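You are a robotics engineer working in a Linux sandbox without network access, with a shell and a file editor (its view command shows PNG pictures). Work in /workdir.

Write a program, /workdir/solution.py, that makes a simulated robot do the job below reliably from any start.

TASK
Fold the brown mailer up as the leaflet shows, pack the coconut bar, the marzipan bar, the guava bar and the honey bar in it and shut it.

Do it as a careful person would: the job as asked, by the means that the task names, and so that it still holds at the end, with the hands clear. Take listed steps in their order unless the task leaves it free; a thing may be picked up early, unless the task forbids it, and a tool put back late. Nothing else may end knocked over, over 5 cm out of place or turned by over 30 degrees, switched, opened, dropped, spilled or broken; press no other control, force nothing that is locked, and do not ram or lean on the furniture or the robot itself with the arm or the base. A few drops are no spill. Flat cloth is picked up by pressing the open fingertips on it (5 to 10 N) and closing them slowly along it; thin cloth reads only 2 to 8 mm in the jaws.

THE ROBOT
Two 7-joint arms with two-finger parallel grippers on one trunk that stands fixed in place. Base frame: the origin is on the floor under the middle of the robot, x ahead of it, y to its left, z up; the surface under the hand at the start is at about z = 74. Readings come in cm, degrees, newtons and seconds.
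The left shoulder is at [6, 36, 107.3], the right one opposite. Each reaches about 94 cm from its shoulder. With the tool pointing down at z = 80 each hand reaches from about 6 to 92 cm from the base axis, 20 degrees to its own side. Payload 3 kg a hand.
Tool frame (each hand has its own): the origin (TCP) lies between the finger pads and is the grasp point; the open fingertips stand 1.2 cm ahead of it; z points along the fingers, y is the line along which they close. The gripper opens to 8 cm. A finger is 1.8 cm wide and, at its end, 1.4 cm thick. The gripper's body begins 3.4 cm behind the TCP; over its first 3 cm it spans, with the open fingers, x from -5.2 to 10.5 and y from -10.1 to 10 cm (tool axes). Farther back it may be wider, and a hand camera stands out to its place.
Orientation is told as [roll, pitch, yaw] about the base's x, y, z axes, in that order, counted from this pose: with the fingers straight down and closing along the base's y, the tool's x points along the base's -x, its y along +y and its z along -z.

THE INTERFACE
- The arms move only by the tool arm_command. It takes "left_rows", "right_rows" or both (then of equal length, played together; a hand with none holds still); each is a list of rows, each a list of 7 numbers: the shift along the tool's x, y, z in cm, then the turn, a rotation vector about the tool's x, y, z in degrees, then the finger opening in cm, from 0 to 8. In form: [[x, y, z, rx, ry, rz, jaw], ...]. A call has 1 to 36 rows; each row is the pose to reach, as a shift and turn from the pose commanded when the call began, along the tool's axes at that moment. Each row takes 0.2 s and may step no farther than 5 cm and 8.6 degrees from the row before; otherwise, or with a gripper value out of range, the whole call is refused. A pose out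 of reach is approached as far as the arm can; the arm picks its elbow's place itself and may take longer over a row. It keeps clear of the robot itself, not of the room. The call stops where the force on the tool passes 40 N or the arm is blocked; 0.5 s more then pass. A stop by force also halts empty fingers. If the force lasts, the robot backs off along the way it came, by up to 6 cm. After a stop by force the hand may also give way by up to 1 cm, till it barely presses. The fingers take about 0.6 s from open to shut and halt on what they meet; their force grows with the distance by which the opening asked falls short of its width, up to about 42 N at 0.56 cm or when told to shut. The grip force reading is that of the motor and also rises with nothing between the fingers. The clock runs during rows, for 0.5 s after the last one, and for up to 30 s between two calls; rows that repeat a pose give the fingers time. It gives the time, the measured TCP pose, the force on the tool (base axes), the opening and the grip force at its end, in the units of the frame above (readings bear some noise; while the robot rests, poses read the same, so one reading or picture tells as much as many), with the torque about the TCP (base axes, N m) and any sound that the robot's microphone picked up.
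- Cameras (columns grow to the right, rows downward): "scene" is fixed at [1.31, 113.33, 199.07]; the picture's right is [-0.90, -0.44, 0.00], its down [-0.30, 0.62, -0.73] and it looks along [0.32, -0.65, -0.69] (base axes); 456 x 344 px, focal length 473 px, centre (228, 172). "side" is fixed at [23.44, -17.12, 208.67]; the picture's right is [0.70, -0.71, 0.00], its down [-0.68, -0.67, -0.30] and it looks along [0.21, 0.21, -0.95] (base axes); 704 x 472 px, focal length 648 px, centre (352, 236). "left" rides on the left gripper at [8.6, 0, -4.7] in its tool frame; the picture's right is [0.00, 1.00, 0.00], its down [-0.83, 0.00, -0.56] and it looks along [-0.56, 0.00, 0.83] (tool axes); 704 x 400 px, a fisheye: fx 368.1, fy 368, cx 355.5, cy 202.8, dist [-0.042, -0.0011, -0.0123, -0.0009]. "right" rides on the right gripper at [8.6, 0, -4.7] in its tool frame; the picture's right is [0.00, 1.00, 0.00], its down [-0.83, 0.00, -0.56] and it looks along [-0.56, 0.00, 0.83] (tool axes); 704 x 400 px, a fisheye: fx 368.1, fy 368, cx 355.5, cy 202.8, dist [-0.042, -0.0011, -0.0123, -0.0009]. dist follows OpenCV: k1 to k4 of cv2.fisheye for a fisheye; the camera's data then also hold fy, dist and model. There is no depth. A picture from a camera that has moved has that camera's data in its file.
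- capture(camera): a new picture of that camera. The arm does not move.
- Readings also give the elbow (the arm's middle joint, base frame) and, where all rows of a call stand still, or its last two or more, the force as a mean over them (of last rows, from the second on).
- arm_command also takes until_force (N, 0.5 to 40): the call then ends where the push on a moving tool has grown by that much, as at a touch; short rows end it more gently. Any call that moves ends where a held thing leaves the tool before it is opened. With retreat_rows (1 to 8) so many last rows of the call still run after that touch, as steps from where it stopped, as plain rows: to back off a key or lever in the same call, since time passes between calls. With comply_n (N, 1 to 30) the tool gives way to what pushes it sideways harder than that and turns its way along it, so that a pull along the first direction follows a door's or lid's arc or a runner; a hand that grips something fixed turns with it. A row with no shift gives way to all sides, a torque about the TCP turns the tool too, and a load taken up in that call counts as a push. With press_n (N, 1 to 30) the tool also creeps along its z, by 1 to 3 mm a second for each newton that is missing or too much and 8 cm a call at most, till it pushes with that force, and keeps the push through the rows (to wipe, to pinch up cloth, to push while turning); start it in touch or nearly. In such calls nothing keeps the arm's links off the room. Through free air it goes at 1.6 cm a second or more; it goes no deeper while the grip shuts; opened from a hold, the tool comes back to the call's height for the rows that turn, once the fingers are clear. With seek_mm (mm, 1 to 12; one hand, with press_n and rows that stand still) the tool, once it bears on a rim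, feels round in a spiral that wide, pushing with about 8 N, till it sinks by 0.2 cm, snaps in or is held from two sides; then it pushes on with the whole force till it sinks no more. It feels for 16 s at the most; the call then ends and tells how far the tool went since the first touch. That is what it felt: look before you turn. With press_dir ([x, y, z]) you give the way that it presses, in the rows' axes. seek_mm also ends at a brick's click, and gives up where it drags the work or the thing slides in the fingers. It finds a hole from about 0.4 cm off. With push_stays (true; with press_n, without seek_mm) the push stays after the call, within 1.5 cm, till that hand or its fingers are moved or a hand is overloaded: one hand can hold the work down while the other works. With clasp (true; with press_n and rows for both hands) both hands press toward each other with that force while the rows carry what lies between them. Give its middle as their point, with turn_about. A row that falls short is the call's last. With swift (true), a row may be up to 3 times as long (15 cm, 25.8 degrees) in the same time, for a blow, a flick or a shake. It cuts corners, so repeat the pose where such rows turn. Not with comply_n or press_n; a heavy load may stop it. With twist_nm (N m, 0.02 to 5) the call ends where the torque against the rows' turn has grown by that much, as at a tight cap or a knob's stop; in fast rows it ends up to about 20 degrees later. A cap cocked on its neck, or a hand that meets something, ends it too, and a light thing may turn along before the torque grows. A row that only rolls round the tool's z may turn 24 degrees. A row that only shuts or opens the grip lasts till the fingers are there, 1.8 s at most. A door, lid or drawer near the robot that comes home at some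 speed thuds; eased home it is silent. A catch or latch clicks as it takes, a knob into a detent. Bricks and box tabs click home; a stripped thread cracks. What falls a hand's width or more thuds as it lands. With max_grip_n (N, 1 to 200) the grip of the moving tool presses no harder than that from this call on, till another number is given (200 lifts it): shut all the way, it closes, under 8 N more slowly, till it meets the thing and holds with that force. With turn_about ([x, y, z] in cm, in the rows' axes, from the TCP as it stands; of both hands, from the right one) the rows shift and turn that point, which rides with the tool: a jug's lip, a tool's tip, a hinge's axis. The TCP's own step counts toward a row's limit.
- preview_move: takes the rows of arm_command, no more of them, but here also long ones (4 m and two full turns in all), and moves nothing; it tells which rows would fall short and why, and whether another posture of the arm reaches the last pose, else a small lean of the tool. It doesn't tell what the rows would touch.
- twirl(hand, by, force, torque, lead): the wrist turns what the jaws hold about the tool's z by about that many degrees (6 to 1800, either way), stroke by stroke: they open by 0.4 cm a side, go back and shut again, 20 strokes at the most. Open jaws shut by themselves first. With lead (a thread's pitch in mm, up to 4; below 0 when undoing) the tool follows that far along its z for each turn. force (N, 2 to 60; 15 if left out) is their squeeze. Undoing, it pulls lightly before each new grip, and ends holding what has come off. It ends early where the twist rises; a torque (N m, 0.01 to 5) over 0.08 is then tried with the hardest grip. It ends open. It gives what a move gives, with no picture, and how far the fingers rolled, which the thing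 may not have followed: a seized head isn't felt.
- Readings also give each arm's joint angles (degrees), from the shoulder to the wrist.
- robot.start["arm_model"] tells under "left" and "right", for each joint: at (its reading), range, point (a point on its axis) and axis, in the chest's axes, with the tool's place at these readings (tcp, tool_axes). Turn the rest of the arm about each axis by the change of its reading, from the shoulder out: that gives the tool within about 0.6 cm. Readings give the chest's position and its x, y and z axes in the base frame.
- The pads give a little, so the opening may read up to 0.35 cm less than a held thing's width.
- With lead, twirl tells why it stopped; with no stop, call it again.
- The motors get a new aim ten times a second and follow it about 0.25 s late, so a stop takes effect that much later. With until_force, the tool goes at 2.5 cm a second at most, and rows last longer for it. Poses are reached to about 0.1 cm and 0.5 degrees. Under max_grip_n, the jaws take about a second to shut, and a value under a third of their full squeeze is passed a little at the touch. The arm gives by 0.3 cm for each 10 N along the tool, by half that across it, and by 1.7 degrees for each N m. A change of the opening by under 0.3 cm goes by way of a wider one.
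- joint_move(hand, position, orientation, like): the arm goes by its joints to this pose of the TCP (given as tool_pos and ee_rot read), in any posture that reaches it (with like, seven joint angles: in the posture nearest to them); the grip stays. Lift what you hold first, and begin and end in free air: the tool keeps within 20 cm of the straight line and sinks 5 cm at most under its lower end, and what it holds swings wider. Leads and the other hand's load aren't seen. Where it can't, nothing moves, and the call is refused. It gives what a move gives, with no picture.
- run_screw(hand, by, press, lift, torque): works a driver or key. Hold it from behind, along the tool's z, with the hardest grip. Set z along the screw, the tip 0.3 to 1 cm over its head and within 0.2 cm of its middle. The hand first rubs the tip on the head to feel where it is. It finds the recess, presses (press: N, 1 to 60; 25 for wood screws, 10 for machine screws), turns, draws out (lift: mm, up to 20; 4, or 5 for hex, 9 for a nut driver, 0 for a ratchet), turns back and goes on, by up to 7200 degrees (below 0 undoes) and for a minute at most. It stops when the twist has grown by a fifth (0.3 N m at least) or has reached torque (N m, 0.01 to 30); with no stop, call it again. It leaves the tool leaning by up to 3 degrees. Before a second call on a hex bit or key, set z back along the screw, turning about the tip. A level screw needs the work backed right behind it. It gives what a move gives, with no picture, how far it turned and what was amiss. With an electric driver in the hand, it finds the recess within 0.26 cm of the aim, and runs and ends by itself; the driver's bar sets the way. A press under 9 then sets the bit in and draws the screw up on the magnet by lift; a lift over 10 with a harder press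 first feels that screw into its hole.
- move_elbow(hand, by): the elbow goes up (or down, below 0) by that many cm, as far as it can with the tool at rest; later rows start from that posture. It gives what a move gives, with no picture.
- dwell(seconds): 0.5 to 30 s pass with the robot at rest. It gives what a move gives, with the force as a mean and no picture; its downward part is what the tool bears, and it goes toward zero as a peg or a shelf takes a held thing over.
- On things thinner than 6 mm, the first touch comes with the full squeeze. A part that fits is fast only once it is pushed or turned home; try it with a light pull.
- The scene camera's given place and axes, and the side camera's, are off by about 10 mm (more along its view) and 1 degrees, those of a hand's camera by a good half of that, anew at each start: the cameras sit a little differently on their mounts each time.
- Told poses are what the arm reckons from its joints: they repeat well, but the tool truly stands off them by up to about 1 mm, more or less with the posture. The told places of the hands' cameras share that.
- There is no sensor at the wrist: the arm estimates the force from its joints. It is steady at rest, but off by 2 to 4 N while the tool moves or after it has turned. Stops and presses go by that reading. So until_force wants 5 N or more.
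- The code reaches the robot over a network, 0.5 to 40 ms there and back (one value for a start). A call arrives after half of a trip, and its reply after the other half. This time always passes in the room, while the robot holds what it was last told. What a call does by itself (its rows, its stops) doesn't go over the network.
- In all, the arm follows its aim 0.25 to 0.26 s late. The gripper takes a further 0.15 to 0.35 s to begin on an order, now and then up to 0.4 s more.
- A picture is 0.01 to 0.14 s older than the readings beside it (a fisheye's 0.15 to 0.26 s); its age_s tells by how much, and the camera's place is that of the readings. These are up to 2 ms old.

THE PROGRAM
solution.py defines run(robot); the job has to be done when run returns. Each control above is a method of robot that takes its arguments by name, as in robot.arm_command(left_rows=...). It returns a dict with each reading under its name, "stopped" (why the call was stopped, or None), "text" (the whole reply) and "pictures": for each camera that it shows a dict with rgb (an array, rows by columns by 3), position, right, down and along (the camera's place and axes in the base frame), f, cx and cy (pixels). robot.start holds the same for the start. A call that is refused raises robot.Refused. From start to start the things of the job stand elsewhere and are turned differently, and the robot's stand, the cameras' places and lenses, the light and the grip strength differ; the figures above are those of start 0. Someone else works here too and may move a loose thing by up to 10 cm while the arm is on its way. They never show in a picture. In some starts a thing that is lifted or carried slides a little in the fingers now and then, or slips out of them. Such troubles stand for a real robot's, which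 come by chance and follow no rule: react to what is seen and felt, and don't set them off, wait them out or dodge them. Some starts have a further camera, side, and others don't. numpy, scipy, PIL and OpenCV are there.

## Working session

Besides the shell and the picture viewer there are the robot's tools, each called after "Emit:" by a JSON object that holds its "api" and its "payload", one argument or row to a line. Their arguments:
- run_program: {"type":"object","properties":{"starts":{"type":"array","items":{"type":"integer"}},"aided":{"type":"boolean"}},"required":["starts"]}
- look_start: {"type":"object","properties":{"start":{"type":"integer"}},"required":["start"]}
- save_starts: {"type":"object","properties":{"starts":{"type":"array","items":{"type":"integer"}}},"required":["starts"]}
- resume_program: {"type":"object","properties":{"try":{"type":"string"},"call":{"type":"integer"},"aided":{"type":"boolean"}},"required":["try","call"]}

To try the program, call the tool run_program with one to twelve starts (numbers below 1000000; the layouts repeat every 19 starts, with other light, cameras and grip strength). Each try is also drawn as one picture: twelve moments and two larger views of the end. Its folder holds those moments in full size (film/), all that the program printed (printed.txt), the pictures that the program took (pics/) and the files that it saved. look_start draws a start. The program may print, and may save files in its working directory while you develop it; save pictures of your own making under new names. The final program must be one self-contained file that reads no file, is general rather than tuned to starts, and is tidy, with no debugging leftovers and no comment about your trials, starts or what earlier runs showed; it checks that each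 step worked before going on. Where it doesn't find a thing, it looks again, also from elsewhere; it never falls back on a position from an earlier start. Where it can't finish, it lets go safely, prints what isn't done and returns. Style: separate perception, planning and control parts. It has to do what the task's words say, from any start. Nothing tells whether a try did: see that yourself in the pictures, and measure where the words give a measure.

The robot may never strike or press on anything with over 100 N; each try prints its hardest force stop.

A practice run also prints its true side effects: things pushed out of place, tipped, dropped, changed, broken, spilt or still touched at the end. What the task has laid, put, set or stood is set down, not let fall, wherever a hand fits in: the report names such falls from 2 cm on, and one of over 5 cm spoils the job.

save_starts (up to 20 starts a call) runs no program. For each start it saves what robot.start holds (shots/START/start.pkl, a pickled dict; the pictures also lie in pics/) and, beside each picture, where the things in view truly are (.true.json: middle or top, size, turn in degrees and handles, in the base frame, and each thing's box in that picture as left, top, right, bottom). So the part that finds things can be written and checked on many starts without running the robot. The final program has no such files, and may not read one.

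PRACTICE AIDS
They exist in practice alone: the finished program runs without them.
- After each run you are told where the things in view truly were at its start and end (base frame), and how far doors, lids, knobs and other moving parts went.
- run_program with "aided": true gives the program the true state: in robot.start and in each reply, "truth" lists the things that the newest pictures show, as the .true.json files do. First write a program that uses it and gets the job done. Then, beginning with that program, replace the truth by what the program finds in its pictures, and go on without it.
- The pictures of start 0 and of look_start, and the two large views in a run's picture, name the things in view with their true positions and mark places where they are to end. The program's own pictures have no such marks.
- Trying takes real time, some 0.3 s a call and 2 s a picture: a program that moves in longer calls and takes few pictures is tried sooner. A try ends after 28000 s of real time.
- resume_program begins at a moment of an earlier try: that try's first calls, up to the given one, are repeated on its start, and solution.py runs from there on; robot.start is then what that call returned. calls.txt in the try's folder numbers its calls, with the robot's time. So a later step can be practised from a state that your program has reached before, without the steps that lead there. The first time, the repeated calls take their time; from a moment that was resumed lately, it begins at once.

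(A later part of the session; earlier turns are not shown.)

```bash
cd /workdir && cat src/c_planning.py
```

```text
# ----------------------------------------------------------------------------
# Planning
# ----------------------------------------------------------------------------

PIVOT = 3.2             # the flat mailer turns in the least room about this y
TURNING_ROOM = 21.7     # the radius that it then sweeps
SLIDE_EXCESS = 1.12
PRESS_SPOTS = ((12.3, 0), (6, -1.5), (6, 1.5), (3.5, -7.6), (6.5, -7.6), (6.5, 7.6), (0, 15), (5, 13.5), (5, 16.5))
WORK_ROOM = 29.0        # the hands need this much free table to either side
PINCH_X = 7.2           # where the front wall is held
OUTER_SLOT, INNER_SLOT, SLOT_Y = 5.4, 1.8, -0.9
BAR_GRIP_N, FULL_GRIP_N = 12, 200


class Move:
    """Waypoints for one hand or both, with the largest step (cm) and swing (degrees) per row.

    `wait` repeats the last row; `settle` marks an end in free air, where the measured pose
    becomes the new reference; `carry` ends the move if the load slips out. Further options
    go to the robot's arm command.
    """

    def __init__(self, paths, step=4.0, swing=7.3, wait=0, settle=False, carry=False, **options):
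        self.paths = {side: [path] if isinstance(path, Pose) else list(path)
                      for side, path in paths.items()}
        self.step, self.swing, self.wait, self.settle, self.carry = step, swing, wait, settle, carry
        self.options = options


Hold = namedtuple("Hold", "take release")


def on_panel(hinge, angle, radius, off=HALF_CARD):
    """In a section across a crease: the point just behind a panel that stands at `angle`."""
    return vec(*hinge) + radius * unit(angle) + off * unit(angle - 90)


def behind_flap(angle, radius, half_size):
    """The middle of a square fingertip that touches a flap from behind, from its hinge."""
    return on_panel((0, 0), angle, radius, HALF_CARD + np.abs(unit(angle - 90)) @ half_size)


def at_height(pose, z):
    return pose._replace(pos=vec(*pose.pos[:2], TABLE_Z + TIP + z))


def raised(pose):
    return at_height(pose, max(pose.pos[2] - TABLE_Z - TIP, 13))


def both_hands(pose_of, sides=SIDES, **options):
    return Move({side: pose_of(side) for side in sides}, **options)


# Looking ---------------------------------------------------------------------

def survey_moves(shift):
    """High views of the table: one wide across it and one from either side."""
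    spot = Frame(50, 0, FACING).moved(*shift)
    return [both_hands(lambda side: spot.hand((22 * side, -2, 32), -90, (0, 22), jaw=8), settle=True),
            both_hands(lambda side: spot.hand((24 * side, 0, 34), outward(side), jaw=8), settle=True)]


def view_from_above(box, sides):
    x, y = box.moved(0, BASE_Y).xy
    spot = Frame(np.clip(x, 36, 62), np.clip(y, -12, 12), FACING)
    return both_hands(lambda side: spot.hand((16 * side, 0, 22), outward(side), jaw=8), sides, settle=True)


def view_from_front(box, sides):
    def pose(side):
        heading = 35 * side - 90
        return box.hand((18 * side, -9, 21), 50 * side - 90, 14 * unit(heading), jaw=8)
    return both_hands(pose, sides, settle=True)


def view_into(box, side, pose):
    """Look straight down over a side wall, so that it hides nothing in the box or beside it."""
    return Move({side: [raised(pose), box.hand((9 * side, 0.5, 15), -90, jaw=8)]}, settle=True, wait=4,
                max_grip_n=FULL_GRIP_N)


def back_off(poses):
    """Open a little, slide out along the fingers, and go up and apart."""
    def path(side):
        pose = poses[side]
        out = pose.pos - 8 * pose.rot[:, 2]
        return [pose._replace(pos=pos, jaw=None) for pos in (out, out + (0, -6 * side, 6))]
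    return [both_hands(lambda side: poses[side]._replace(jaw=min(poses[side].jaw + 2.5, 8)),
                       wait=3, max_grip_n=FULL_GRIP_N),
            both_hands(path, step=1.5, settle=True)]


# Sliding the flat mailer -------------------------------------------------------

def edge_place(table):
    """Where the front wall sticks out over the table's edge, to be lifted from below."""
    return table.moved(np.clip(31 - table.xy[0], 0, 8), 7.8)


def work_place(table):
    return table.moved(0, max(np.clip(table.xy[0] + 19, 42, 48) - table.xy[0], 9))


def is_at_edge(box, table):
    x, y, _ = edge_place(table).local(box.origin)
    return abs(x) < 2 and abs(y) < 0.7 and abs(wrap(box.yaw - table.yaw)) < 3.5


def slide_route(box, table):
    """The poses by which the flat mailer gets to the edge place; it turns where there is room."""
    goal = edge_place(table)
    if abs(wrap(goal.yaw - box.yaw)) < 22:
        return [goal]
    pivot = table.moved(0, max(15.5, STAND_X + TURNING_ROOM - table.xy[0])).xy
    start, end = (Frame(*pivot, yaw).moved(0, -PIVOT) for yaw in (box.yaw, goal.yaw))
    return [end, goal] if box.near(start, 4, 1) else [start, end, goal]


def pivot_between(start, end, share):
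    first, last = start.moved(0, PIVOT), end.moved(0, PIVOT)
    return Frame(*first.xy + share * (last.xy - first.xy), start.yaw + share * wrap(end.yaw - start.yaw))


def next_stop(box, table):
    """As far along the route as one stroke takes the mailer."""
    goal = slide_route(box, table)[0]
    strokes = max(1, np.linalg.norm(goal.xy - box.xy) / 11, abs(wrap(goal.yaw - box.yaw)) / 50)
    return pivot_between(box, goal, 1 / strokes).moved(0, -PIVOT)


def slide_spots(course, table):
    """For each hand a spot to press on: clear of creases, on the table, and abreast of the other."""
    def awkwardness(pair):
        left, right = (np.array([table.local(frame.world((*spot, 0))) for frame in course]) for spot in pair)
        gap, nearest = right - left, min(left[:, 1].min(), right[:, 1].min())
        return (np.abs(gap[:, 0] - 23).max() + 0.5 * np.abs(gap[:, 1]).max() + 10 * max(4 - nearest, 0)
                + 0.4 * np.linalg.norm(np.mean(pair, axis=0) - (0, PIVOT)) + max(34 - table.xy[0] - nearest, 0))
    spots = [(side * x, y) for side in SIDES for x, y in PRESS_SPOTS]
    return dict(zip(SIDES, min(itertools.permutations(spots, 2), key=awkwardness)))


def slide_stroke(box, table):
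    """Both hands press a fingertip's corner on the flat mailer and slide it; they go further, as card lags."""
    goal = next_stop(box, table)
    course = [pivot_between(box, goal, share).moved(0, -PIVOT) for share in np.linspace(0, SLIDE_EXCESS, 5)]
    spots = slide_spots(course, table)

    def over(frames, z, **options):
        return both_hands(lambda side: [Frame(*frame.moved(*spots[side]).xy, FACING).corner(
            (0, 0, z), 50 * side - 90, (24 * side, 0)) for frame in frames], **options)

    return [over(course[:1], 7, settle=True),
            over(course[:1], 1.5, settle=True),
            over(course[:1], -0.15, step=0.5, wait=1),
            over(course[1:], -0.15, step=0.5, until_force=20),
            over(course[-1:], 8)]


# Front and back wall -----------------------------------------------------------

def crease_front(box):
    """The right hand holds the base down; the left wedges the overhanging wall up."""
    def press(y, z):
        return box.corner((0, y, z), 100, 26 * unit(65))

    def wedge(y, z, lean=22):
        return box.hand((0, y, z), -90, (0, -lean), (-HALF_FINGER, 0), 4)

    def lift(angle):
        preload, lean = np.interp(angle, [10, 35], [0.2, 0]), np.interp(angle, [50, 100], [22, 30])
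        rim = on_panel((-BASE_Y, HALF_CARD), 180 - angle, 4.85 - preload, -HALF_CARD)
        return wedge(*rim + np.interp(angle, [0, 30, 100], [0.8, 1.4, 0.9]) * unit(lean - 90), lean)

    return [Move({LEFT: [box.hand((-22, -6, 12), -90), wedge(-11, 8)],
                  RIGHT: [box.hand((14, 4, 12), 90, (0, 22)), press(3, 8)]}, settle=True),
            Move({LEFT: wedge(-10.8, -0.7), RIGHT: press(0, 1.5)}, step=2, settle=True),
            Move({RIGHT: press(0, -0.7)}, step=0.5, wait=2),
            Move({LEFT: [lift(angle) for angle in (0, 5, 10, 15, *range(20, 101, 10))]}, step=0.5),
            Move({LEFT: [lift(80), lift(60), lift(45), wedge(-10, 3), wedge(-11, 8)]}, step=1.5),
            Move({RIGHT: press(3, 8)}),
            Move({LEFT: box.hand((-20, -6, 14), -90), RIGHT: box.hand((22, 4, 14), 0)}, settle=True)]


def wall_pinch(box, side, x, y=-BASE_Y, z=0.65, jaw=0, lean=5):
    return box.hand((x, y, z), outward(side), (lean * side, 0), jaw=jaw)


def carried(box, pose, shift, pitch=0):
    """`pose`, pitched about the front wall's crease and then shifted."""
    crease, tilt = box.world((0, -BASE_Y, HALF_CARD)), turn(*box.axes[:, 0] * pitch)
    return Pose(crease + tilt @ (pose.pos - crease) + box.axes @ shift, tilt @ pose.rot, pose.jaw)


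def deep_hold(mailer, side):
    """Pinch the front wall from above, right down to its foot, which sets it upright."""
    box = mailer.frame
    pinch = partial(wall_pinch, box, side, PINCH_X * side)
    y, jaw = (-BASE_Y, 3.5) if mailer.folds["front"] > 75 else (-7.3, 8)
    beside = box.hand((18 * side, -8, 12), outward(side), jaw=jaw)
    return Hold([Move({side: [beside, pinch(y, 7, jaw)]}, settle=True),
                 Move({side: pinch(y, jaw=jaw)}, step=1.5, wait=1),
                 Move({side: [pinch(y, jaw=3.5), pinch()]}, step=0.5, wait=5)],
                [Move({side: [pinch(jaw=gap) for gap in (1, 2, 3, 4, 8)]}, wait=3),
                 Move({side: [pinch(-7.3, 1, 8), pinch(-7.3, 7, 8)]}, step=2),
                 Move({side: beside._replace(jaw=8)}, settle=True)])


def crease_back(box):
    """With the back wall pressed down, swing the base up by the pinched front wall."""
    def press(z):
        return box.hand((6, 8.8, z), 60, 28 * unit(60), (HALF_FINGER, 0), 0)

    def swing(*angles):
        pinch = wall_pinch(box, LEFT, -PINCH_X)
        return [carried(box, pinch, vec(0, *2 * BASE_Y * (unit(180 - angle) + (1, 0))), -0.22 * angle)
                for angle in angles]

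    return [Move({RIGHT: [box.hand((16, 12, 12), 60, jaw=0), press(5), press(1.5)]}, settle=True),
            Move({RIGHT: press(-0.6)}, step=0.4, wait=1),
            Move({LEFT: swing(5, 10, 20, 30, 40, 50, 62)}, step=1),
            Move({LEFT: swing(50, 40, 30)}, step=2),
            Move({RIGHT: [press(2), box.hand((20, 14, 6), 60, 20 * unit(60)), box.hand((26, 4, 12), 0)]}),
            Move({LEFT: swing(20, 10, 3)}, step=2),
            Move({LEFT: swing(0)}, step=0.3)]


def raise_back(box):
    """Get a finger under the lifted lid and push it well past upright, so that it stays up."""
    def press(z):
        return box.hand((-18.3, 0, z), outward(LEFT), (-18, 0), (HALF_FINGER, 0), 5.5)

    def push(angle, out=0):
        spot = on_panel((BASE_Y, HALF_CARD - np.interp(angle, [60, 90], [2, 0])), angle, 16)
        return box.hand((6.8 + out, *spot), outward(RIGHT), (34, 0), (-HALF_FINGER, FINGER), 0)

    return [Move({LEFT: [press(9), press(2.5)], RIGHT: [box.hand((22, 14, 12), 0, jaw=0), push(17, 7)]},
                 settle=True),
            Move({LEFT: press(-0.6)}, step=0.4, wait=1),
            Move({RIGHT: [push(angle) for angle in (17, *range(30, 131, 10), 138)]}, step=2),
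            Move({RIGHT: [push(angle) for angle in (130, 115, 100, 85, 70, 60)] + [push(60, 9)]}, step=3),
            Move({LEFT: [press(6), box.hand((-22, -4, 14), outward(LEFT))],
                  RIGHT: [push(60, 14), box.hand((24, 0, 18), outward(RIGHT))]}, settle=True)]


def seat_pinch(box, side):
    """Lifting the mailer for a moment lets a wall that jams aslant slide flat between the pads."""
    pinch = wall_pinch(box, side, PINCH_X * side)
    return [Move({side: carried(box, pinch, vec(0, 0, 4.2), 16)}, step=0.8, wait=2),
            Move({side: pinch}, step=0.5, wait=1)]


def tow(goal, side):
    return Move({side: wall_pinch(goal, side, PINCH_X * side)}, step=1, swing=3, wait=1)


# Side walls ------------------------------------------------------------------

def fold_ears(box, side):
    """Sweep both ears of one side far inward, with one finger of the open hand."""
    def front_ear(angle):
        x, y = behind_flap(angle, 3.2, (0.87, 0.7))
        return 9.5 + x, y - BASE_Y

    def back_ear(angle, radius, half_size):
        x, y = behind_flap(angle, radius, half_size)
        return 9.5 + x, 6.5 - y

    def from_side(x, y, z, lean):
        return box.hand((x * side, y, z), outward(side), (lean * side, 0), (0, -4.7 * side), 8)

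    def from_front(x, y, z=2.8):
        lean = side * np.interp(x, [6, 10], [8, 0]), -np.interp(x, [7, 14], [30, 15])
        return box.hand((x * side, y, z), -90, lean, (0, 4.7 * side), 8)

    def front_sweep(angles, z=2.8):
        return [from_side(*front_ear(angle), z, 20) for angle in angles]

    def back_sweep(angles):
        return [from_front(*back_ear(angle, 3.2, (0.7, 0.8))) for angle in angles]

    return [
        Move({side: front_sweep([-25], 9.8) + front_sweep([-25])}, settle=True),
        Move({side: front_sweep(range(0, 166, 15))}, step=1, wait=1),
        Move({side: front_sweep((135, 105, 75)) + [
            from_side(13.5, -2.5, 6.5, 25), from_side(13.5, 8.8, 6.5, 33), from_side(13.3, 8.8, 3, 33)]}, step=2),
        Move({side: [from_side(*back_ear(angle, 3.4, (0.87, 0.7)), 3, 33) for angle in range(0, 76, 15)]},
             step=1, wait=1),
        Move({side: [from_side(17, 4.5, 3.5, 30), from_side(20, 2, 8, 15), from_front(18, 3, 6),
                     from_front(15.5, 6)]}, step=2.5, settle=True),
        Move({side: back_sweep(range(45, 166, 15))}, step=1, wait=1),
        Move({side: back_sweep((135, 105, 75)) + [from_front(14, 2.5, 7), box.hand((22 * side, 0, 10), -90)]},
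             step=2, settle=True)]


def raise_side(box, side):
    """The holding hand lifts the mailer and sets its side flap down on a finger, which folds it up."""
    pinch = wall_pinch(box, -side, -PINCH_X * side)

    def lifted(height, pitch=0):
        return carried(box, pinch, vec(0, 0, height), pitch)

    def finger(x, z, lean=35):
        return box.hand((x * side, 0, z), outward(side), (lean * side, 0), (-HALF_FINGER, 0), 0)

    def under(angle):
        lean = np.interp(angle, [30, 70], [35, 25])
        return finger(*on_panel((BASE_X, HALF_CARD), angle, 10.4) - 2 * unit(90 - lean), lean)

    return [Move({side: finger(24, 9, 20)}, settle=True),
            Move({-side: [lifted(0.5), lifted(8.5, 36)], side: [finger(24, 9, 20), finger(22.5, 4.2)]},
                 step=2, swing=6.4),
            Move({side: finger(18.9, 4.2)}, step=1.5),
            Move({-side: lifted(0.6), side: under(33)}, step=1, swing=4.5),
            Move({-side: lifted(-0.2)}, step=0.25),
            Move({side: [under(angle) for angle in (42, 51, 60, 70)]}, step=1),
            Move({side: [under(55), under(42), finger(21, 7, 25), finger(22, 11, 5)]}, step=2.5, settle=True)]


def ear_hold(mailer, side):
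    """Hold the front and back wall upright by pressing on both ear tips of one side.

    The fingers take the back ear down till they meet the front one, and draw both over the base.
    """
    box, start = mailer.frame, min(mailer.folds["back"], 86)

    def press(y, z, x=10.15):
        return box.hand((x * side, y, z), 45 * side - 90, (12 * side, 0), jaw=0)

    def on_back_ear(wall_angle, above=0):
        y, z = on_panel((BASE_Y, HALF_CARD), wall_angle, 3.28, -3.85)
        return press(y - 1.53, z + above)

    beside = box.hand((16 * side, -2, 11), 45 * side - 90, jaw=0)
    return Hold([Move({side: [beside, on_back_ear(start, 1.5)]}, settle=True),
                 Move({side: map(on_back_ear, np.linspace(start, 86, 4))}, step=0.4, wait=1),
                 Move({side: [press(0, 3.4), press(0, 3.35, 9.6)]}, step=0.2, wait=1)],
                [Move({side: [press(0, 7), beside]}, step=2, settle=True)])


def inner_finger(box, side, x, z, jaw, face=FINGER):
    """The hand over a side wall, placed by the inner finger's back, or with `face` 0 by its pad."""
    return box.hand((x * side, -1, z), -90, (0, -5), (0, side * (jaw / 2 + face)), jaw)


def astride(box, side, jaw, z):
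    return inner_finger(box, side, 9.53 - jaw / 2, z, jaw, 0)


def roll_side(box, side):
    """Push the side flap upright, roll it over the ears and pinch it."""
    finger = partial(inner_finger, box, side)

    def push(angle):
        return finger(*on_panel((BASE_X, HALF_CARD - 1), angle, 10.4), 0)

    def bend(angle):
        x, z = on_panel((9.5, 5.1), angle, 4.3)
        return finger(x, z, 9.3 - x)

    squeeze = ((3.6, 4.25), (3.2, 3.3), (2.6, 2.5), (2.2, 2.45), (1.8, 2.45), (1.45, 2.5))
    return [Move({side: [finger(21.5, 11, 0), finger(21.2, 1.2, 0)]}, settle=True),
            Move({side: [push(angle) for angle in (12, 18, 27, *range(35, 86, 10), 93)]}, step=1),
            Move({side: [bend(angle) for angle in (*range(105, 166, 15), 178)]}, step=0.5, wait=1),
            *[Move({side: finger(10.1 - jaw, z, jaw, 0)}, step=0.3, wait=2) for jaw, z in squeeze],
            Move({side: astride(box, side, 1.1, 2.5)}, wait=2)]


def seat_tab(box, side):
    """Pinch the rolled wall's foot over the slot and press the tab home with the palm."""
    return [Move({side: astride(box, side, 1.4, 1.1)}, step=0.3, wait=2),
            Move({side: astride(box, side, 0.95, 1.1)}, wait=4),
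            Move({side: astride(box, side, 0.95, 0.15)}, step=0.2, wait=1)]


def leave_side(box, side):
    return [Move({side: astride(box, side, 3, 0.6)}, wait=2),
            Move({side: [astride(box, side, 3, 7), box.hand((22 * side, -5, 12), -90)]}, settle=True)]


# Bars ------------------------------------------------------------------------

GRIP_Z = 0.8            # the fingertips' height over a held bar's underside
CARRY_Z = 3.6


def footprint(bar, box):
    """A bar's least and greatest x and y in the mailer's frame."""
    corners = box.local(bar.frame.world(bar.size * list(itertools.product((-0.5, 0.5), (-0.5, 0.5), [0]))))
    return corners[:, :2].min(axis=0), corners[:, :2].max(axis=0)


def is_inside(bar, box):
    return (np.abs(box.local(bar.frame.origin)[:2]) < (BASE_X - 0.3, BASE_Y)).all()


def is_stowed(bar, box):
    """Whether a bar in the box leaves room for the wings and the tuck flap."""
    low, high = footprint(bar, box)
    return max(-low[0], high[0]) < 7.7 and low[1] > -4.7


def is_hemmed_in(bar, mailer):
    """Whether a hand that takes this bar would brush the raised mailer."""
    return mailer.folds["back"] > 45 and abs(mailer.frame.local(bar.frame.origin)[0]) < 24


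def is_in_the_way(xy, box, table):
    """Whether a bar here would meet the sliding mailer or the working hands."""
    route = [box] + slide_route(box, table)
    swept = np.concatenate([Mailer(pivot_between(start, end, share).moved(0, -PIVOT)).rims()[0][:, :2]
                            for start, end in zip(route, route[1:]) for share in np.linspace(0.1, 1, 15)])
    return abs(table.local((*xy, 0))[0]) < WORK_ROOM or np.linalg.norm(swept - xy, axis=1).min() < 5


def parking_place(bar, others, box, table):
    """The nearest free place for a bar, on its own side of the mailer."""
    side = side_of(bar, box, table)
    first = max(8, 40 - table.xy[0])
    places = [table.moved(side * x, first + y) for x in (33, 39, 45) for y in range(0, 21, 4)]
    for place in sorted(places, key=lambda place: np.linalg.norm(place.xy - bar.frame.xy)):
        if (all(np.linalg.norm(place.xy - other.frame.xy) > 9 for other in others)
                and not is_in_the_way(place.xy, box, table)):
            return place
    raise Trouble("there is no free place to put a bar aside")


def side_of(bar, box, table):
    return RIGHT if table.local(bar.frame.origin)[0] > table.local(box.moved(0, PIVOT).origin)[0] else LEFT


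def over_bar(bar, side, z, jaw):
    handy = FACING + 45 * side - 90
    return bar.frame.hand((0, 0, z), handy + wrap(bar.frame.yaw - handy, 180) - bar.frame.yaw, jaw=jaw)


def make_way(bar, side):
    """Where the other hand waits while this one works on the bar."""
    return Frame(45, side * max(side * bar.frame.xy[1] + 35, 24), FACING).hand((0, 0, 22), -45 * side - 90, jaw=8)


def reach_bar(bar, side, pose):
    path = [raised(pose), over_bar(bar, side, 16, 8), over_bar(bar, side, 5.5, 8)]
    return Move({side: path, -side: make_way(bar, side)}, settle=True)


def drag_bar(bar, box, goal, side):
    """Slide a bar that the fingers cannot get round to `goal`, by pressing on its top."""
    start = box.local(bar.frame.origin)[:2]
    stance = (outward(side), (12 * side, 0)) if abs(start[0]) > 17 else (-90, (0, -8))

    def press(spot, z=4.5):
        return box.hand((*spot, z), *stance, jaw=0)

    return [Move({side: [press(start, 14), press(start)], -side: make_way(bar, side)}, settle=True),
            Move({side: [press(start)] * 12 + [press(goal)]}, step=0.7, settle=True, press_n=6),
            Move({side: press(goal, 13)}, settle=True)]


def pick_bar(bar, side):
    over = partial(over_bar, bar, side)
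    jaw = bar.size[1] + 1.6
    return [Move({side: [over(6, None), over(4, jaw)]}, settle=True),
            Move({side: over(GRIP_Z, jaw)}, step=0.5, until_force=10),
            Move({side: over(GRIP_Z, 0)}, wait=3, max_grip_n=BAR_GRIP_N),
            Move({side: over(CARRY_Z, 0)}, step=1.5, carry=True)]


def park_bar(bar, place, side):
    def over(z, jaw=0):
        return place.hand((0, 0, z), -90, jaw=jaw)

    return [Move({side: over(CARRY_Z)}, step=2.5, settle=True, carry=True),
            Move({side: over(GRIP_Z + 0.05)}, step=0.8, wait=1, carry=True),
            Move({side: over(GRIP_Z + 0.05, bar.size[1] + 1.6)}, wait=2),
            Move({side: [over(5.5, None), over(10, 8)]}, settle=True, max_grip_n=FULL_GRIP_N)]


def lower_bar(pose, side):
    return Move({side: at_height(pose, GRIP_Z)._replace(jaw=None)}, step=0.5, until_force=8)


def free_slot(packed, box, side):
    """Where the next bar goes: the x of a free place on the floor, else on the others, and its height."""
    spans = [[corner[0] for corner in footprint(bar, box)] for bar in packed]
    for x in (side * OUTER_SLOT, side * INNER_SLOT, -side * OUTER_SLOT, -side * INNER_SLOT):
        room = 3.2 if abs(x) == OUTER_SLOT else 1.5
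        if all(high < x - room or low > x + room for low, high in spans):
            return x, 0
    middles = np.mean(spans, axis=1)
    bare = [x for x in middles if (np.abs(middles - x) < 2).sum() == 1] or [-INNER_SLOT * 2 * np.sign(middles[0])]
    return np.clip(min(bare, key=abs), -2 * INNER_SLOT, 2 * INNER_SLOT), BAR[2]


def pack_bar(bar, box, slot, height, side):
    """Set a bar in the box, across it, `slot` cm from the middle and `height` over the floor.

    Next to a side wall the hand leans inward to keep its finger off the wall; in the
    middle it stays just high enough for its fingers to clear the neighbouring bars.
    """
    outer = abs(slot) == OUTER_SLOT
    inward = -np.sign(slot) * outer
    low = max(1.6 if outer else 2.15, height + 1.3)

    def over(z, shift=0, jaw=0):
        return box.hand((slot + inward * shift, SLOT_Y, z), -90, (13 * inward, 0), jaw=jaw)

    def beside(x, z):
        return box.hand((x * side, -1.5, z), -90)

    jaw, clear = bar.size[1] + 0.6, 7.3
    return [Move({side: [beside(23, CARRY_Z), beside(14.5, CARRY_Z), beside(13, clear), over(clear, 1.1)]},
                 step=2.5, settle=True, carry=True),
            Move({side: [over(low + 1.4, 1.1), over(low + 0.7), over(low)]}, step=0.8, wait=1, carry=True),
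            Move({side: over(low, jaw=jaw)}, wait=3),
            Move({side: [over(low + 1.6, 0.5, jaw), over(clear, 1.1, jaw)]}, step=1.2)]


# Lid -------------------------------------------------------------------------

def leaning_hold(mailer, side):
    """Pinch the front wall near its end, leaning outward to leave room for the other hand."""
    box = mailer.frame
    pinch = partial(wall_pinch, box, side, 7 * side, lean=18)
    way = [box.hand((22 * side, -9, 12), outward(side), (18 * side, 0), jaw=3),
           pinch(-9, 7.5, 3), pinch(-5.4, 7, 3), pinch(-5.4, 2.6, 3)]
    return Hold([Move({side: way[:3]}, settle=True),
                 Move({side: way[3]}, step=1.5),
                 Move({side: pinch(z=2.6)}, wait=3),
                 Move({side: pinch(z=2.4)}, step=0.2)],
                [Move({side: pinch(z=2.5, jaw=3)}, wait=2),
                 Move({side: way[::-1]}, step=2.5, settle=True)])


def frontal_hold(mailer, side):
    """Pinch the front wall nearer its middle, coming in under a wing that is already folded."""
    box = mailer.frame

    def pinch(y, z, lean, jaw=3.5, x=4):
        return box.hand((x * side, y, z), outward(side), (0, -lean), jaw=jaw)

    way = [pinch(-14, 12, 10, x=18), pinch(-10, 6.3, 18), pinch(-5.6, 6.3, 18), pinch(-5.4, 4, 12),
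           pinch(-5.3, 2.7, 5)]
    return Hold([Move({side: way[:3]}, settle=True),
                 Move({side: way[3:]}, step=1.5),
                 Move({side: pinch(-5.3, 2.7, 5, 0)}, wait=3),
                 Move({side: pinch(-5.3, 2.4, 5, 0)}, step=0.2)],
                [Move({side: way[-1]}, wait=2),
                 Move({side: way[::-1]}, step=2.5, settle=True)])


def crease_tuck(box):
    """Pull the tuck flap of the upright lid forward and down with the far finger."""
    def finger(y, z, x=5.5):
        return box.hand((x, y, z), outward(RIGHT), (25, 0), (HALF_FINGER, -4), 8)

    def pull(angle):
        return finger(*on_panel((3.4, 14.6), 90 + angle, 3.5))

    return [Move({RIGHT: [box.hand((24, -2, 22), outward(RIGHT), jaw=8), finger(7, 21.5), finger(7, 18.2)]},
                 settle=True),
            Move({RIGHT: [pull(angle) for angle in (*range(0, 91, 15), 108)]}, step=0.7, wait=1),
            Move({RIGHT: [pull(70), pull(30), finger(5, 20), finger(8, 20, 20)]}, step=2, settle=True)]


def crease_wing(box, side):
    """Sweep a wing round to the lid's inside and pinch the two together."""
    def finger(x, y, jaw, z=10.5):
        return box.hand((x * side, y, z), outward(side), (55 * side, 0), (0, side * (jaw + FINGER) / 2), jaw)

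    def sweep(angle, jaw):
        x, y = behind_flap(angle, 3, (0.52, 0.7))
        return finger(8.7 + x, BASE_Y - y, jaw)

    return [Move({side: [finger(20, 7.5, 0, 14), finger(12.2, 7.5, 0)]}, settle=True),
            Move({side: [sweep(angle, 0) for angle in range(0, 61, 15)] + [sweep(60, jaw) for jaw in range(1, 6)]},
                 step=0.8, wait=1),
            Move({side: [sweep(angle, 5) for angle in range(75, 136, 15)] + [finger(6.5, 3, 2.6), finger(6.5, 4.3, 0)]},
                 step=0.6, wait=3),
            Move({side: finger(6.5, 0.2, 8)}, wait=4),
            Move({side: [finger(13, 0.2, 8, 13), finger(20, -2, 8, 17)]}, settle=True)]


def shut_lid(mailer):
    """The left hand folds lid and tuck over together and steers the tuck behind the front wall.

    The right hand backs the box up from behind while the tuck is bent furthest.
    """
    box, start = mailer.frame, mailer.folds["lid"]

    def hinge(lid):
        return np.interp(lid, [10, 35], [5.3, 5.6]), HALF_CARD + WALL

    def roof(y, z, using, jaw, lean=15):
        return box.hand((-2, y, z), outward(LEFT), (-6, -lean), (0, using), jaw)

    def on_tuck(lid, tuck, shift=(0, 0), jaw=4.3):
        early = lid + tuck < 105
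        spot = on_panel(hinge(lid) + LID * unit(90 + lid), 90 + lid + tuck, 3.5 if early else 2.1)
        return roof(*spot + shift, -jaw / 2 - FINGER * early, jaw)

    def on_lid(lid, jaw=8, lean=2, depth=0):
        return roof(*on_panel(hinge(lid), 90 + lid, 5.5, HALF_CARD - depth), jaw / 2, jaw, lean)

    def backing(x, y, z):
        return box.hand((x, y, z), 90, (0, 34), (-HALF_FINGER, 0), 8)

    tipping = ((0, 40), (3, 52), (7, 65), (12, 78), (20, 86), (35, 73), (50, 60))
    if start > 15:
        tipping = (min(start, 50), 60), (50, 60)
    behind = 1.5 * (start <= 15)
    tucking = ((51, 72), (52, 85), (54, 98), (56, 110), (62, 110), (68, 108), (74, 106))
    return [Move({RIGHT: [box.hand((28, 0, 14), outward(RIGHT), jaw=8), backing(26, 12, 8)],
                  LEFT: [box.hand((-20, 0, 23), outward(LEFT), jaw=4.3), on_tuck(*tipping[0], (behind, 4))]}, settle=True),
            Move({LEFT: on_tuck(*tipping[0], (behind, 0))}, step=2),
            Move({LEFT: [on_tuck(*angles) for angles in tipping]}, step=0.6, wait=1),
            Move({RIGHT: [backing(16, 9, 4.2), backing(1.5, 8, 4.2)]}, settle=True),
            Move({RIGHT: backing(1.5, 5.7, 4.2)}, step=0.5),
            Move({LEFT: [on_tuck(*angles) for angles in tucking]}, step=0.5, wait=1),
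            Move({LEFT: on_lid(74, 5.2, 11)}, step=0.2, swing=2, wait=2),
            Move({RIGHT: [backing(1.5, 9, 6), backing(24, 12, 10), box.hand((28, 0, 14), outward(RIGHT))]}),
            Move({LEFT: [on_lid(75, 5.2), on_lid(75)]}, swing=3, wait=2),
            Move({LEFT: [on_lid(83), on_lid(90)]}, step=0.2, wait=1),
            Move({LEFT: on_lid(90, depth=-8)}, settle=True)]


def press_lid(box):
    """Press the lid's front edge home with both fingertips."""
    def press(z):
        return box.hand((0, -3.4, z), -90, jaw=8)

    return [Move({LEFT: press(10)}, settle=True),
            Move({LEFT: press(4.6)}, step=0.3, wait=2, until_force=18),
            Move({LEFT: press(12)}, settle=True)]
```

```bash
cd /workdir && cat src/a_geometry.py src/dbg.py
```

```text
"""Fold the brown mailer, pack the four bars in it and shut it.

The parts, in order: geometry (frames and the mailer's shape), perception (what the
hand cameras show), planning (hand paths, as plain data), control (playing paths on
the robot) and the job (steps, their checks and retries).

Lengths are in cm, angles in degrees. A frame lies on the table; the mailer's has its
origin in the middle of the base, x to the right, y toward the lid and z up.
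"""
import itertools
import re
from collections import namedtuple
from functools import partial

import cv2
import numpy as np
from scipy import ndimage
from scipy.optimize import least_squares
from scipy.spatial.transform import Rotation

LEFT, RIGHT = -1, 1
SIDES = (LEFT, RIGHT)
HAND = {LEFT: "left", RIGHT: "right"}

TABLE_Z = 74.0
STAND_X = 17.0          # the robot's stand, level with the table, ends here
FACING = -90.0          # yaw of a frame whose y points away from the robot
TIP = 1.2               # the fingertips stand this far ahead of the TCP
FINGER = 1.4            # a fingertip's thickness
HALF_FINGER = 0.9       # half its width
HALF_CARD = 0.15        # half the card's thickness
BASE_X, BASE_Y = 9.85, 5.15
WALL = 4.88             # from a wall's foot to its top crease
LID = 9.72
BAR = (6.0, 3.2, 1.7)


class Trouble(Exception):
    """A step did not work out."""


# ----------------------------------------------------------------------------
# Geometry
# ----------------------------------------------------------------------------

Pose = namedtuple("Pose", "pos rot jaw")


def vec(*values):
    return np.array(values, float)


def unit(angle):
    return vec(np.cos(np.radians(angle)), np.sin(np.radians(angle)))


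def turn(*rotvec):
    return Rotation.from_rotvec(rotvec, degrees=True).as_matrix()


def wrap(angle, period=360.0):
    return (angle + period / 2) % period - period / 2


def outward(side):
    """Heading that puts a hand's camera on that hand's own side."""
    return 90.0 * side - 90.0


class Frame:
    """A place and a yaw on the table."""

    def __init__(self, x, y, yaw):
        self.xy = vec(x, y)
        self.yaw = float(yaw)
        self.origin = vec(x, y, TABLE_Z)
        self.axes = turn(0, 0, yaw)

    def world(self, points):
        return np.asarray(points, float) @ self.axes.T + self.origin

    def local(self, points):
        return (np.asarray(points, float) - self.origin) @ self.axes

    def moved(self, x, y, yaw=0.0):
        return Frame(*self.world((x, y, 0))[:2], self.yaw + yaw)

    def near(self, other, distance, angle):
        return (np.linalg.norm(self.xy - other.xy) < distance
                and abs(wrap(self.yaw - other.yaw)) < angle)

    def hand(self, point, heading, lean=(0, 0), using=(0, 0), jaw=None):
        """The hand pose that has the fingertip spot `using` (tool x, y) at `point`.

        `heading` is the direction from the fingers to the camera, and `lean` tips the
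        wrist toward this frame's x and y. A jaw of None stays as it is.
        """
        rot = self.axes @ turn(-lean[1], lean[0], 0) @ turn(0, 0, heading) @ np.diag([1.0, -1, -1])
        return Pose(self.world(point) - rot @ vec(*using, TIP), rot, jaw)

    def corner(self, point, heading, lean):
        """The pose of a shut hand that has the lowest corner of its fingertips at `point`."""
        downhill = -np.sign(self.hand(point, heading, lean).rot[2, :2])
        return self.hand(point, heading, lean, downhill * (HALF_FINGER, FINGER), 0)


Panel = namedtuple("Panel", "name parent hinge axis corners")


def cutting_pattern():
    """The flat mailer's panels, parents first; a positive fold turns a panel inward."""
    def both(half):
        return half + [(-x, y) for x, y in reversed(half)]

    def strip(x0, y0, x1, y1):
        return [(x0, -y0), (x1, -y1), (x1, y1), (x0, y0)]

    ear = [(9.5, 5.4), (14.2, 5.4), (14.2, 8.3), (11.7, 9.68), (9.5, 9.78)]
    wing = [(8.7, 10.33), (10, 10.78), (11.2, 12.1), (12.6, 14.5), (12.65, 17.8), (8.7, 19.15)]
    tuck = [(8.2, 19.75), (8.2, 22.05), (7.93, 23.05), (7.2, 23.78), (6.2, 24.05)]
    panels = [
        Panel("base", None, (0, 0), (1, 0), both([(BASE_X, -BASE_Y), (BASE_X, BASE_Y)])),
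        Panel("front", "base", (0, -BASE_Y), (-1, 0), both([(9.5, -10), (9.5, -BASE_Y)])),
        Panel("back", "base", (0, BASE_Y), (1, 0), both([(9.5, BASE_Y), (9.5, 10.03)])),
        Panel("lid", "back", (0, 10.03), (1, 0), both([(8.7, 10.03), (8.7, 19.75)])),
        Panel("tuck", "lid", (0, 19.75), (1, 0), both(tuck)),
    ]
    for side in SIDES:
        for name, parent, corners in (
                ("front ear", "front", [(x, -y) for x, y in reversed(ear)]),
                ("back ear", "back", ear),
                ("wing", "lid", wing),
                ("outer", "base", strip(BASE_X, 5.3, 14.7, 5.3)),
                ("top", ("outer", side), strip(14.7, 5.3, 15.4, 4.85)),
                ("inner", ("top", side), strip(15.4, 4.85, 20.1, 4.6))):
            mirrored = [(side * x, y) for x, y in corners][::side]
            panels.append(Panel((name, side), parent, (side * corners[0][0], 0), (0, -side), mirrored))
    return panels


def rim_samples(corners, spacing=1.0):
    """Points along a counter-clockwise outline, and the outline's direction at each."""
    points, directions = [], []
    for start, end in zip(np.array(corners, float), np.roll(corners, -1, axis=0)):
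        length = np.linalg.norm(end - start)
        count = int(np.ceil(length / spacing))
        for share in np.r_[0, np.arange(0.5, count) / count]:
            points.append([*(start + share * (end - start)), HALF_CARD])
            directions.append([*(end - start) / length, 0])
    return np.array(points), np.array(directions)


PANELS = cutting_pattern()
RIMS = [rim_samples(panel.corners) for panel in PANELS]
RIM_ENDS = np.cumsum([len(points) for points, _ in RIMS])[:-1]


class Mailer:
    """Where the mailer lies and how far each of its creases is folded."""

    def __init__(self, frame, folds=()):
        self.frame = frame
        self.folds = {panel.name: 0.0 for panel in PANELS}
        self.folds.update(folds)

    def placed(self, frame):
        return Mailer(frame, self.folds)

    def folded(self, folds):
        return Mailer(self.frame, {**self.folds, **folds})

    def rims(self):
        """Points on all panel rims, the rims' directions and the panels' normals."""
        placing = {None: (self.frame.axes, self.frame.origin)}
        parts = []
        for panel, (points, directions) in zip(PANELS, RIMS):
            axes, origin = placing[panel.parent]
            fold = turn(*vec(*panel.axis, 0) * self.folds[panel.name])
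            hinge = vec(*panel.hinge, HALF_CARD)
            axes, origin = axes @ fold, origin + axes @ (hinge - fold @ hinge)
            placing[panel.name] = axes, origin
            parts.append((points @ axes.T + origin, directions @ axes.T,
                          np.tile(axes[:, 2], (len(points), 1))))
        return [np.concatenate(column) for column in zip(*parts)]


# ---- development only ----
import builtins, pickle, os, sys, traceback, time
def print(*a, **k):
    with open('log.txt', 'a') as f: builtins.print(*a, file=f, **k)
np.set_printoptions(precision=1, suppress=True, linewidth=200)
LONG = {'front wall': 'front', 'back wall': 'back', 'lid': 'lid', 'tuck flap': 'tuck'}
for s_ in SIDES:
    for a_, b_ in (('front ear', 'front ear'), ('back ear', 'back ear'), ('outer wall', 'outer'), ('wall top', 'top'), ('inner wall', 'inner'), ('lid wing', 'wing')):
        LONG[HAND[s_] + ' ' + a_] = (b_, s_)
def short(n): return n[0].upper() if isinstance(n, str) else HAND[n[1]][0] + ''.join(w[0] for w in n[0].split())
def fmt(a): return '[' + ','.join(f'{x:.1f}' for x in a) + ']'
class Spy:
    def __init__(s, robot):
        s.r = robot; s.start = robot.start; s.Refused = robot.Refused; s.n = 0; s.T = {}; s.age = {}; s.see(robot.start)
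    def see(s, r):
        for t in r.get('truth') or []: s.T[t['name']] = t; s.age[t['name']] = s.n
        return r
    def capture(s, **k): s.n += 1; return s.see(s.r.capture(**k))
    def __getattr__(s, name):
        def call(**k):
            s.n += 1; r = s.see(getattr(s.r, name)(**k))
            odd = [l.split(' (the readings')[0].split('; the commanded')[0][:130] for l in r['text'].split('\n') if not l.startswith(('clock', 'left_', 'right_', 'chest', 'left joints', 'right joints')) and 'stops so far' not in l and 'mean' not in l]
            if odd: print('  !!', s.n, odd)
            return r
        return call
    def frame(s):
        m = s.T.get('brown mailer')
        if not m: return None
        d = [wrap(np.degrees(np.arctan2(t['axis'][1], t['axis'][0])) - m['yaw'], 90) for n, t in s.T.items() if 'axis' in t and abs(t['axis'][2]) < .03 and 'ear' not in n and 'wing' not in n and s.age[n] == s.age['brown mailer']]
        return Frame(*m['centre'][:2], m['yaw'] + np.mean(d + [0]))
    def folds(s): return {LONG[n[13:]]: t['now'] for n, t in s.T.items() if 'now' in t}
def rel(a, b): return fmt([*a.local(b.origin)[:2], wrap(b.yaw - a.yaw)])
class Stop(Exception): pass
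def run(robot):
    global require, track_mailer
    spy = Spy(robot); job = Job(spy); arms = job.arms; first = 0
    if STATE:
        first, spy.n, d, aim = pickle.loads(STATE); arms.aim = {s: Pose(*p) for s, p in aim.items()}
        job.table = Frame(*d['table']); job.mailer = Mailer(Frame(*d['box']), d['folds'])
        job.bars = {n: Bar(Frame(*f), z, 0) for n, (f, z) in d['bars'].items()}
        for s, (m, g) in d['cams'].items(): job.cameras[s].mount, job.cameras[s].grey = m, g
        job.releases = {s: [Move({h: [Pose(*p) for p in ps] for h, ps in m['paths'].items()}, m['step'], m['swing'], m['wait'], m['settle'], **m['options']) for m in ms] for s, ms in d['rel'].items()}
    f3 = lambda f: (*f.xy, f.yaw)
    def save(i):
        if job.table: pickle.dump((i, spy.n, dict(table=f3(job.table), box=f3(job.box), folds=job.mailer.folds, bars={n: (f3(b.frame), b.size) for n, b in job.bars.items()}, cams={s: (c.mount, c.grey) for s, c in job.cameras.items()},
            rel={s: [{**vars(m), 'paths': {h: list(map(tuple, ps)) for h, ps in m.paths.items()}} for m in ms] for s, ms in job.releases.items()}), {s: tuple(p) for s, p in arms.aim.items()}), open(f'state{i}.pkl', 'wb'))
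    do0 = arms.do; last = {}
    def do(*moves):
        for i, m in enumerate(moves):
            try: ok = do0(m)
            finally:
                if job.mailer:
                    F = spy.frame(); fo = spy.folds(); ch = ' '.join(f'{short(k)}={v:.0f}' for k, v in fo.items() if abs(v - last.get(k, 0)) > 1.5); last.update({k: v for k, v in fo.items() if abs(v - last.get(k, 0)) > 1.5})
                    print(f'    .{spy.n}/{i}', *[f"{HAND[s][0]}{np.round(arms.force(s) @ job.box.axes).astype(int).tolist()}j{arms.width(s):.2f}".replace(' ', '') for s in SIDES], rel(job.box, F) if F else '', f"z{spy.T['brown mailer']['centre'][2] - 74.1:.1f}".replace('z0.0', '').replace('z-0.0', '') if F else '', ch)
            if not ok: return False
        return True
    arms.do = do
    tm0 = track_mailer
    def track_mailer(views, mailer, changed):
        t = time.process_time(); M, q = tm0(views, mailer, changed); F = spy.frame(); fo = spy.folds()
        pickle.dump(([({**v.picture, 'rgb': cv2.imencode('.png', v.picture['rgb'])[1]}, v.camera.mount, v.camera.grey, np.packbits(v.usable)) for v in views], f3(mailer.frame), mailer.folds, changed, F and f3(F), fo), open(f'look{spy.n:03d}.pkl', 'wb'))
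        print(f'  look {spy.n} q={q:.2f} {time.process_time()-t:.0f}s moved', rel(mailer.frame, M.frame), 'err ' + rel(F, M.frame) if F else '', *[f'{short(k)}={v:.0f}' + (f'({fo[k]:.0f})' if k in fo else '') for k, v in M.folds.items() if k in changed or abs(v - fo.get(k, mailer.folds[k])) > 5])
        return M, q
    if LENIENT:
        def require(c, o):
            if not c: print('  FAILED CHECK', o)
    try:
        for i, (title, step) in list(enumerate(job.steps()))[first:LAST + 1]:
            save(i); print(f'== {i} {title} call {spy.n} t={arms.reading["clock"]:.0f}')
            if STRICT and 'room' not in title and 'pack' not in title: step()
            elif not job.attempt(title, step): print('GAVE UP'); break
            if i == 0: print('  table', fmt(f3(job.table)), 'box', fmt(f3(job.box)))
            if 'pack' in title and spy.frame(): print('  bars', *[n[0] + fmt([*spy.frame().local(t['centre']), wrap(t['yaw'] - spy.frame().yaw - 90, 180)]) for n, t in spy.T.items() if n[:-4] in job.bars and is_inside(job.bars[n[:-4]], job.box)], 'seen', fmt([*job.box.local(job.bars[title.split()[2]].frame.origin)[:2], 10 * job.bars[title.split()[2]].misfit]))
        else: save(i + 1); print('== end call', spy.n, 't', arms.reading['clock'])
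    except Exception as e:
        print('TROUBLE ' + str(e)[:90] if isinstance(e, Trouble) else ''.join(l for l in traceback.format_exc().splitlines(1) if '^^' not in l)[-600:]); spy.capture(camera='left'); spy.capture(camera='right')
    print('  folds', *[f'{short(k)}={v:.0f}' for k, v in spy.folds().items() if abs(v) > 1.5])
```

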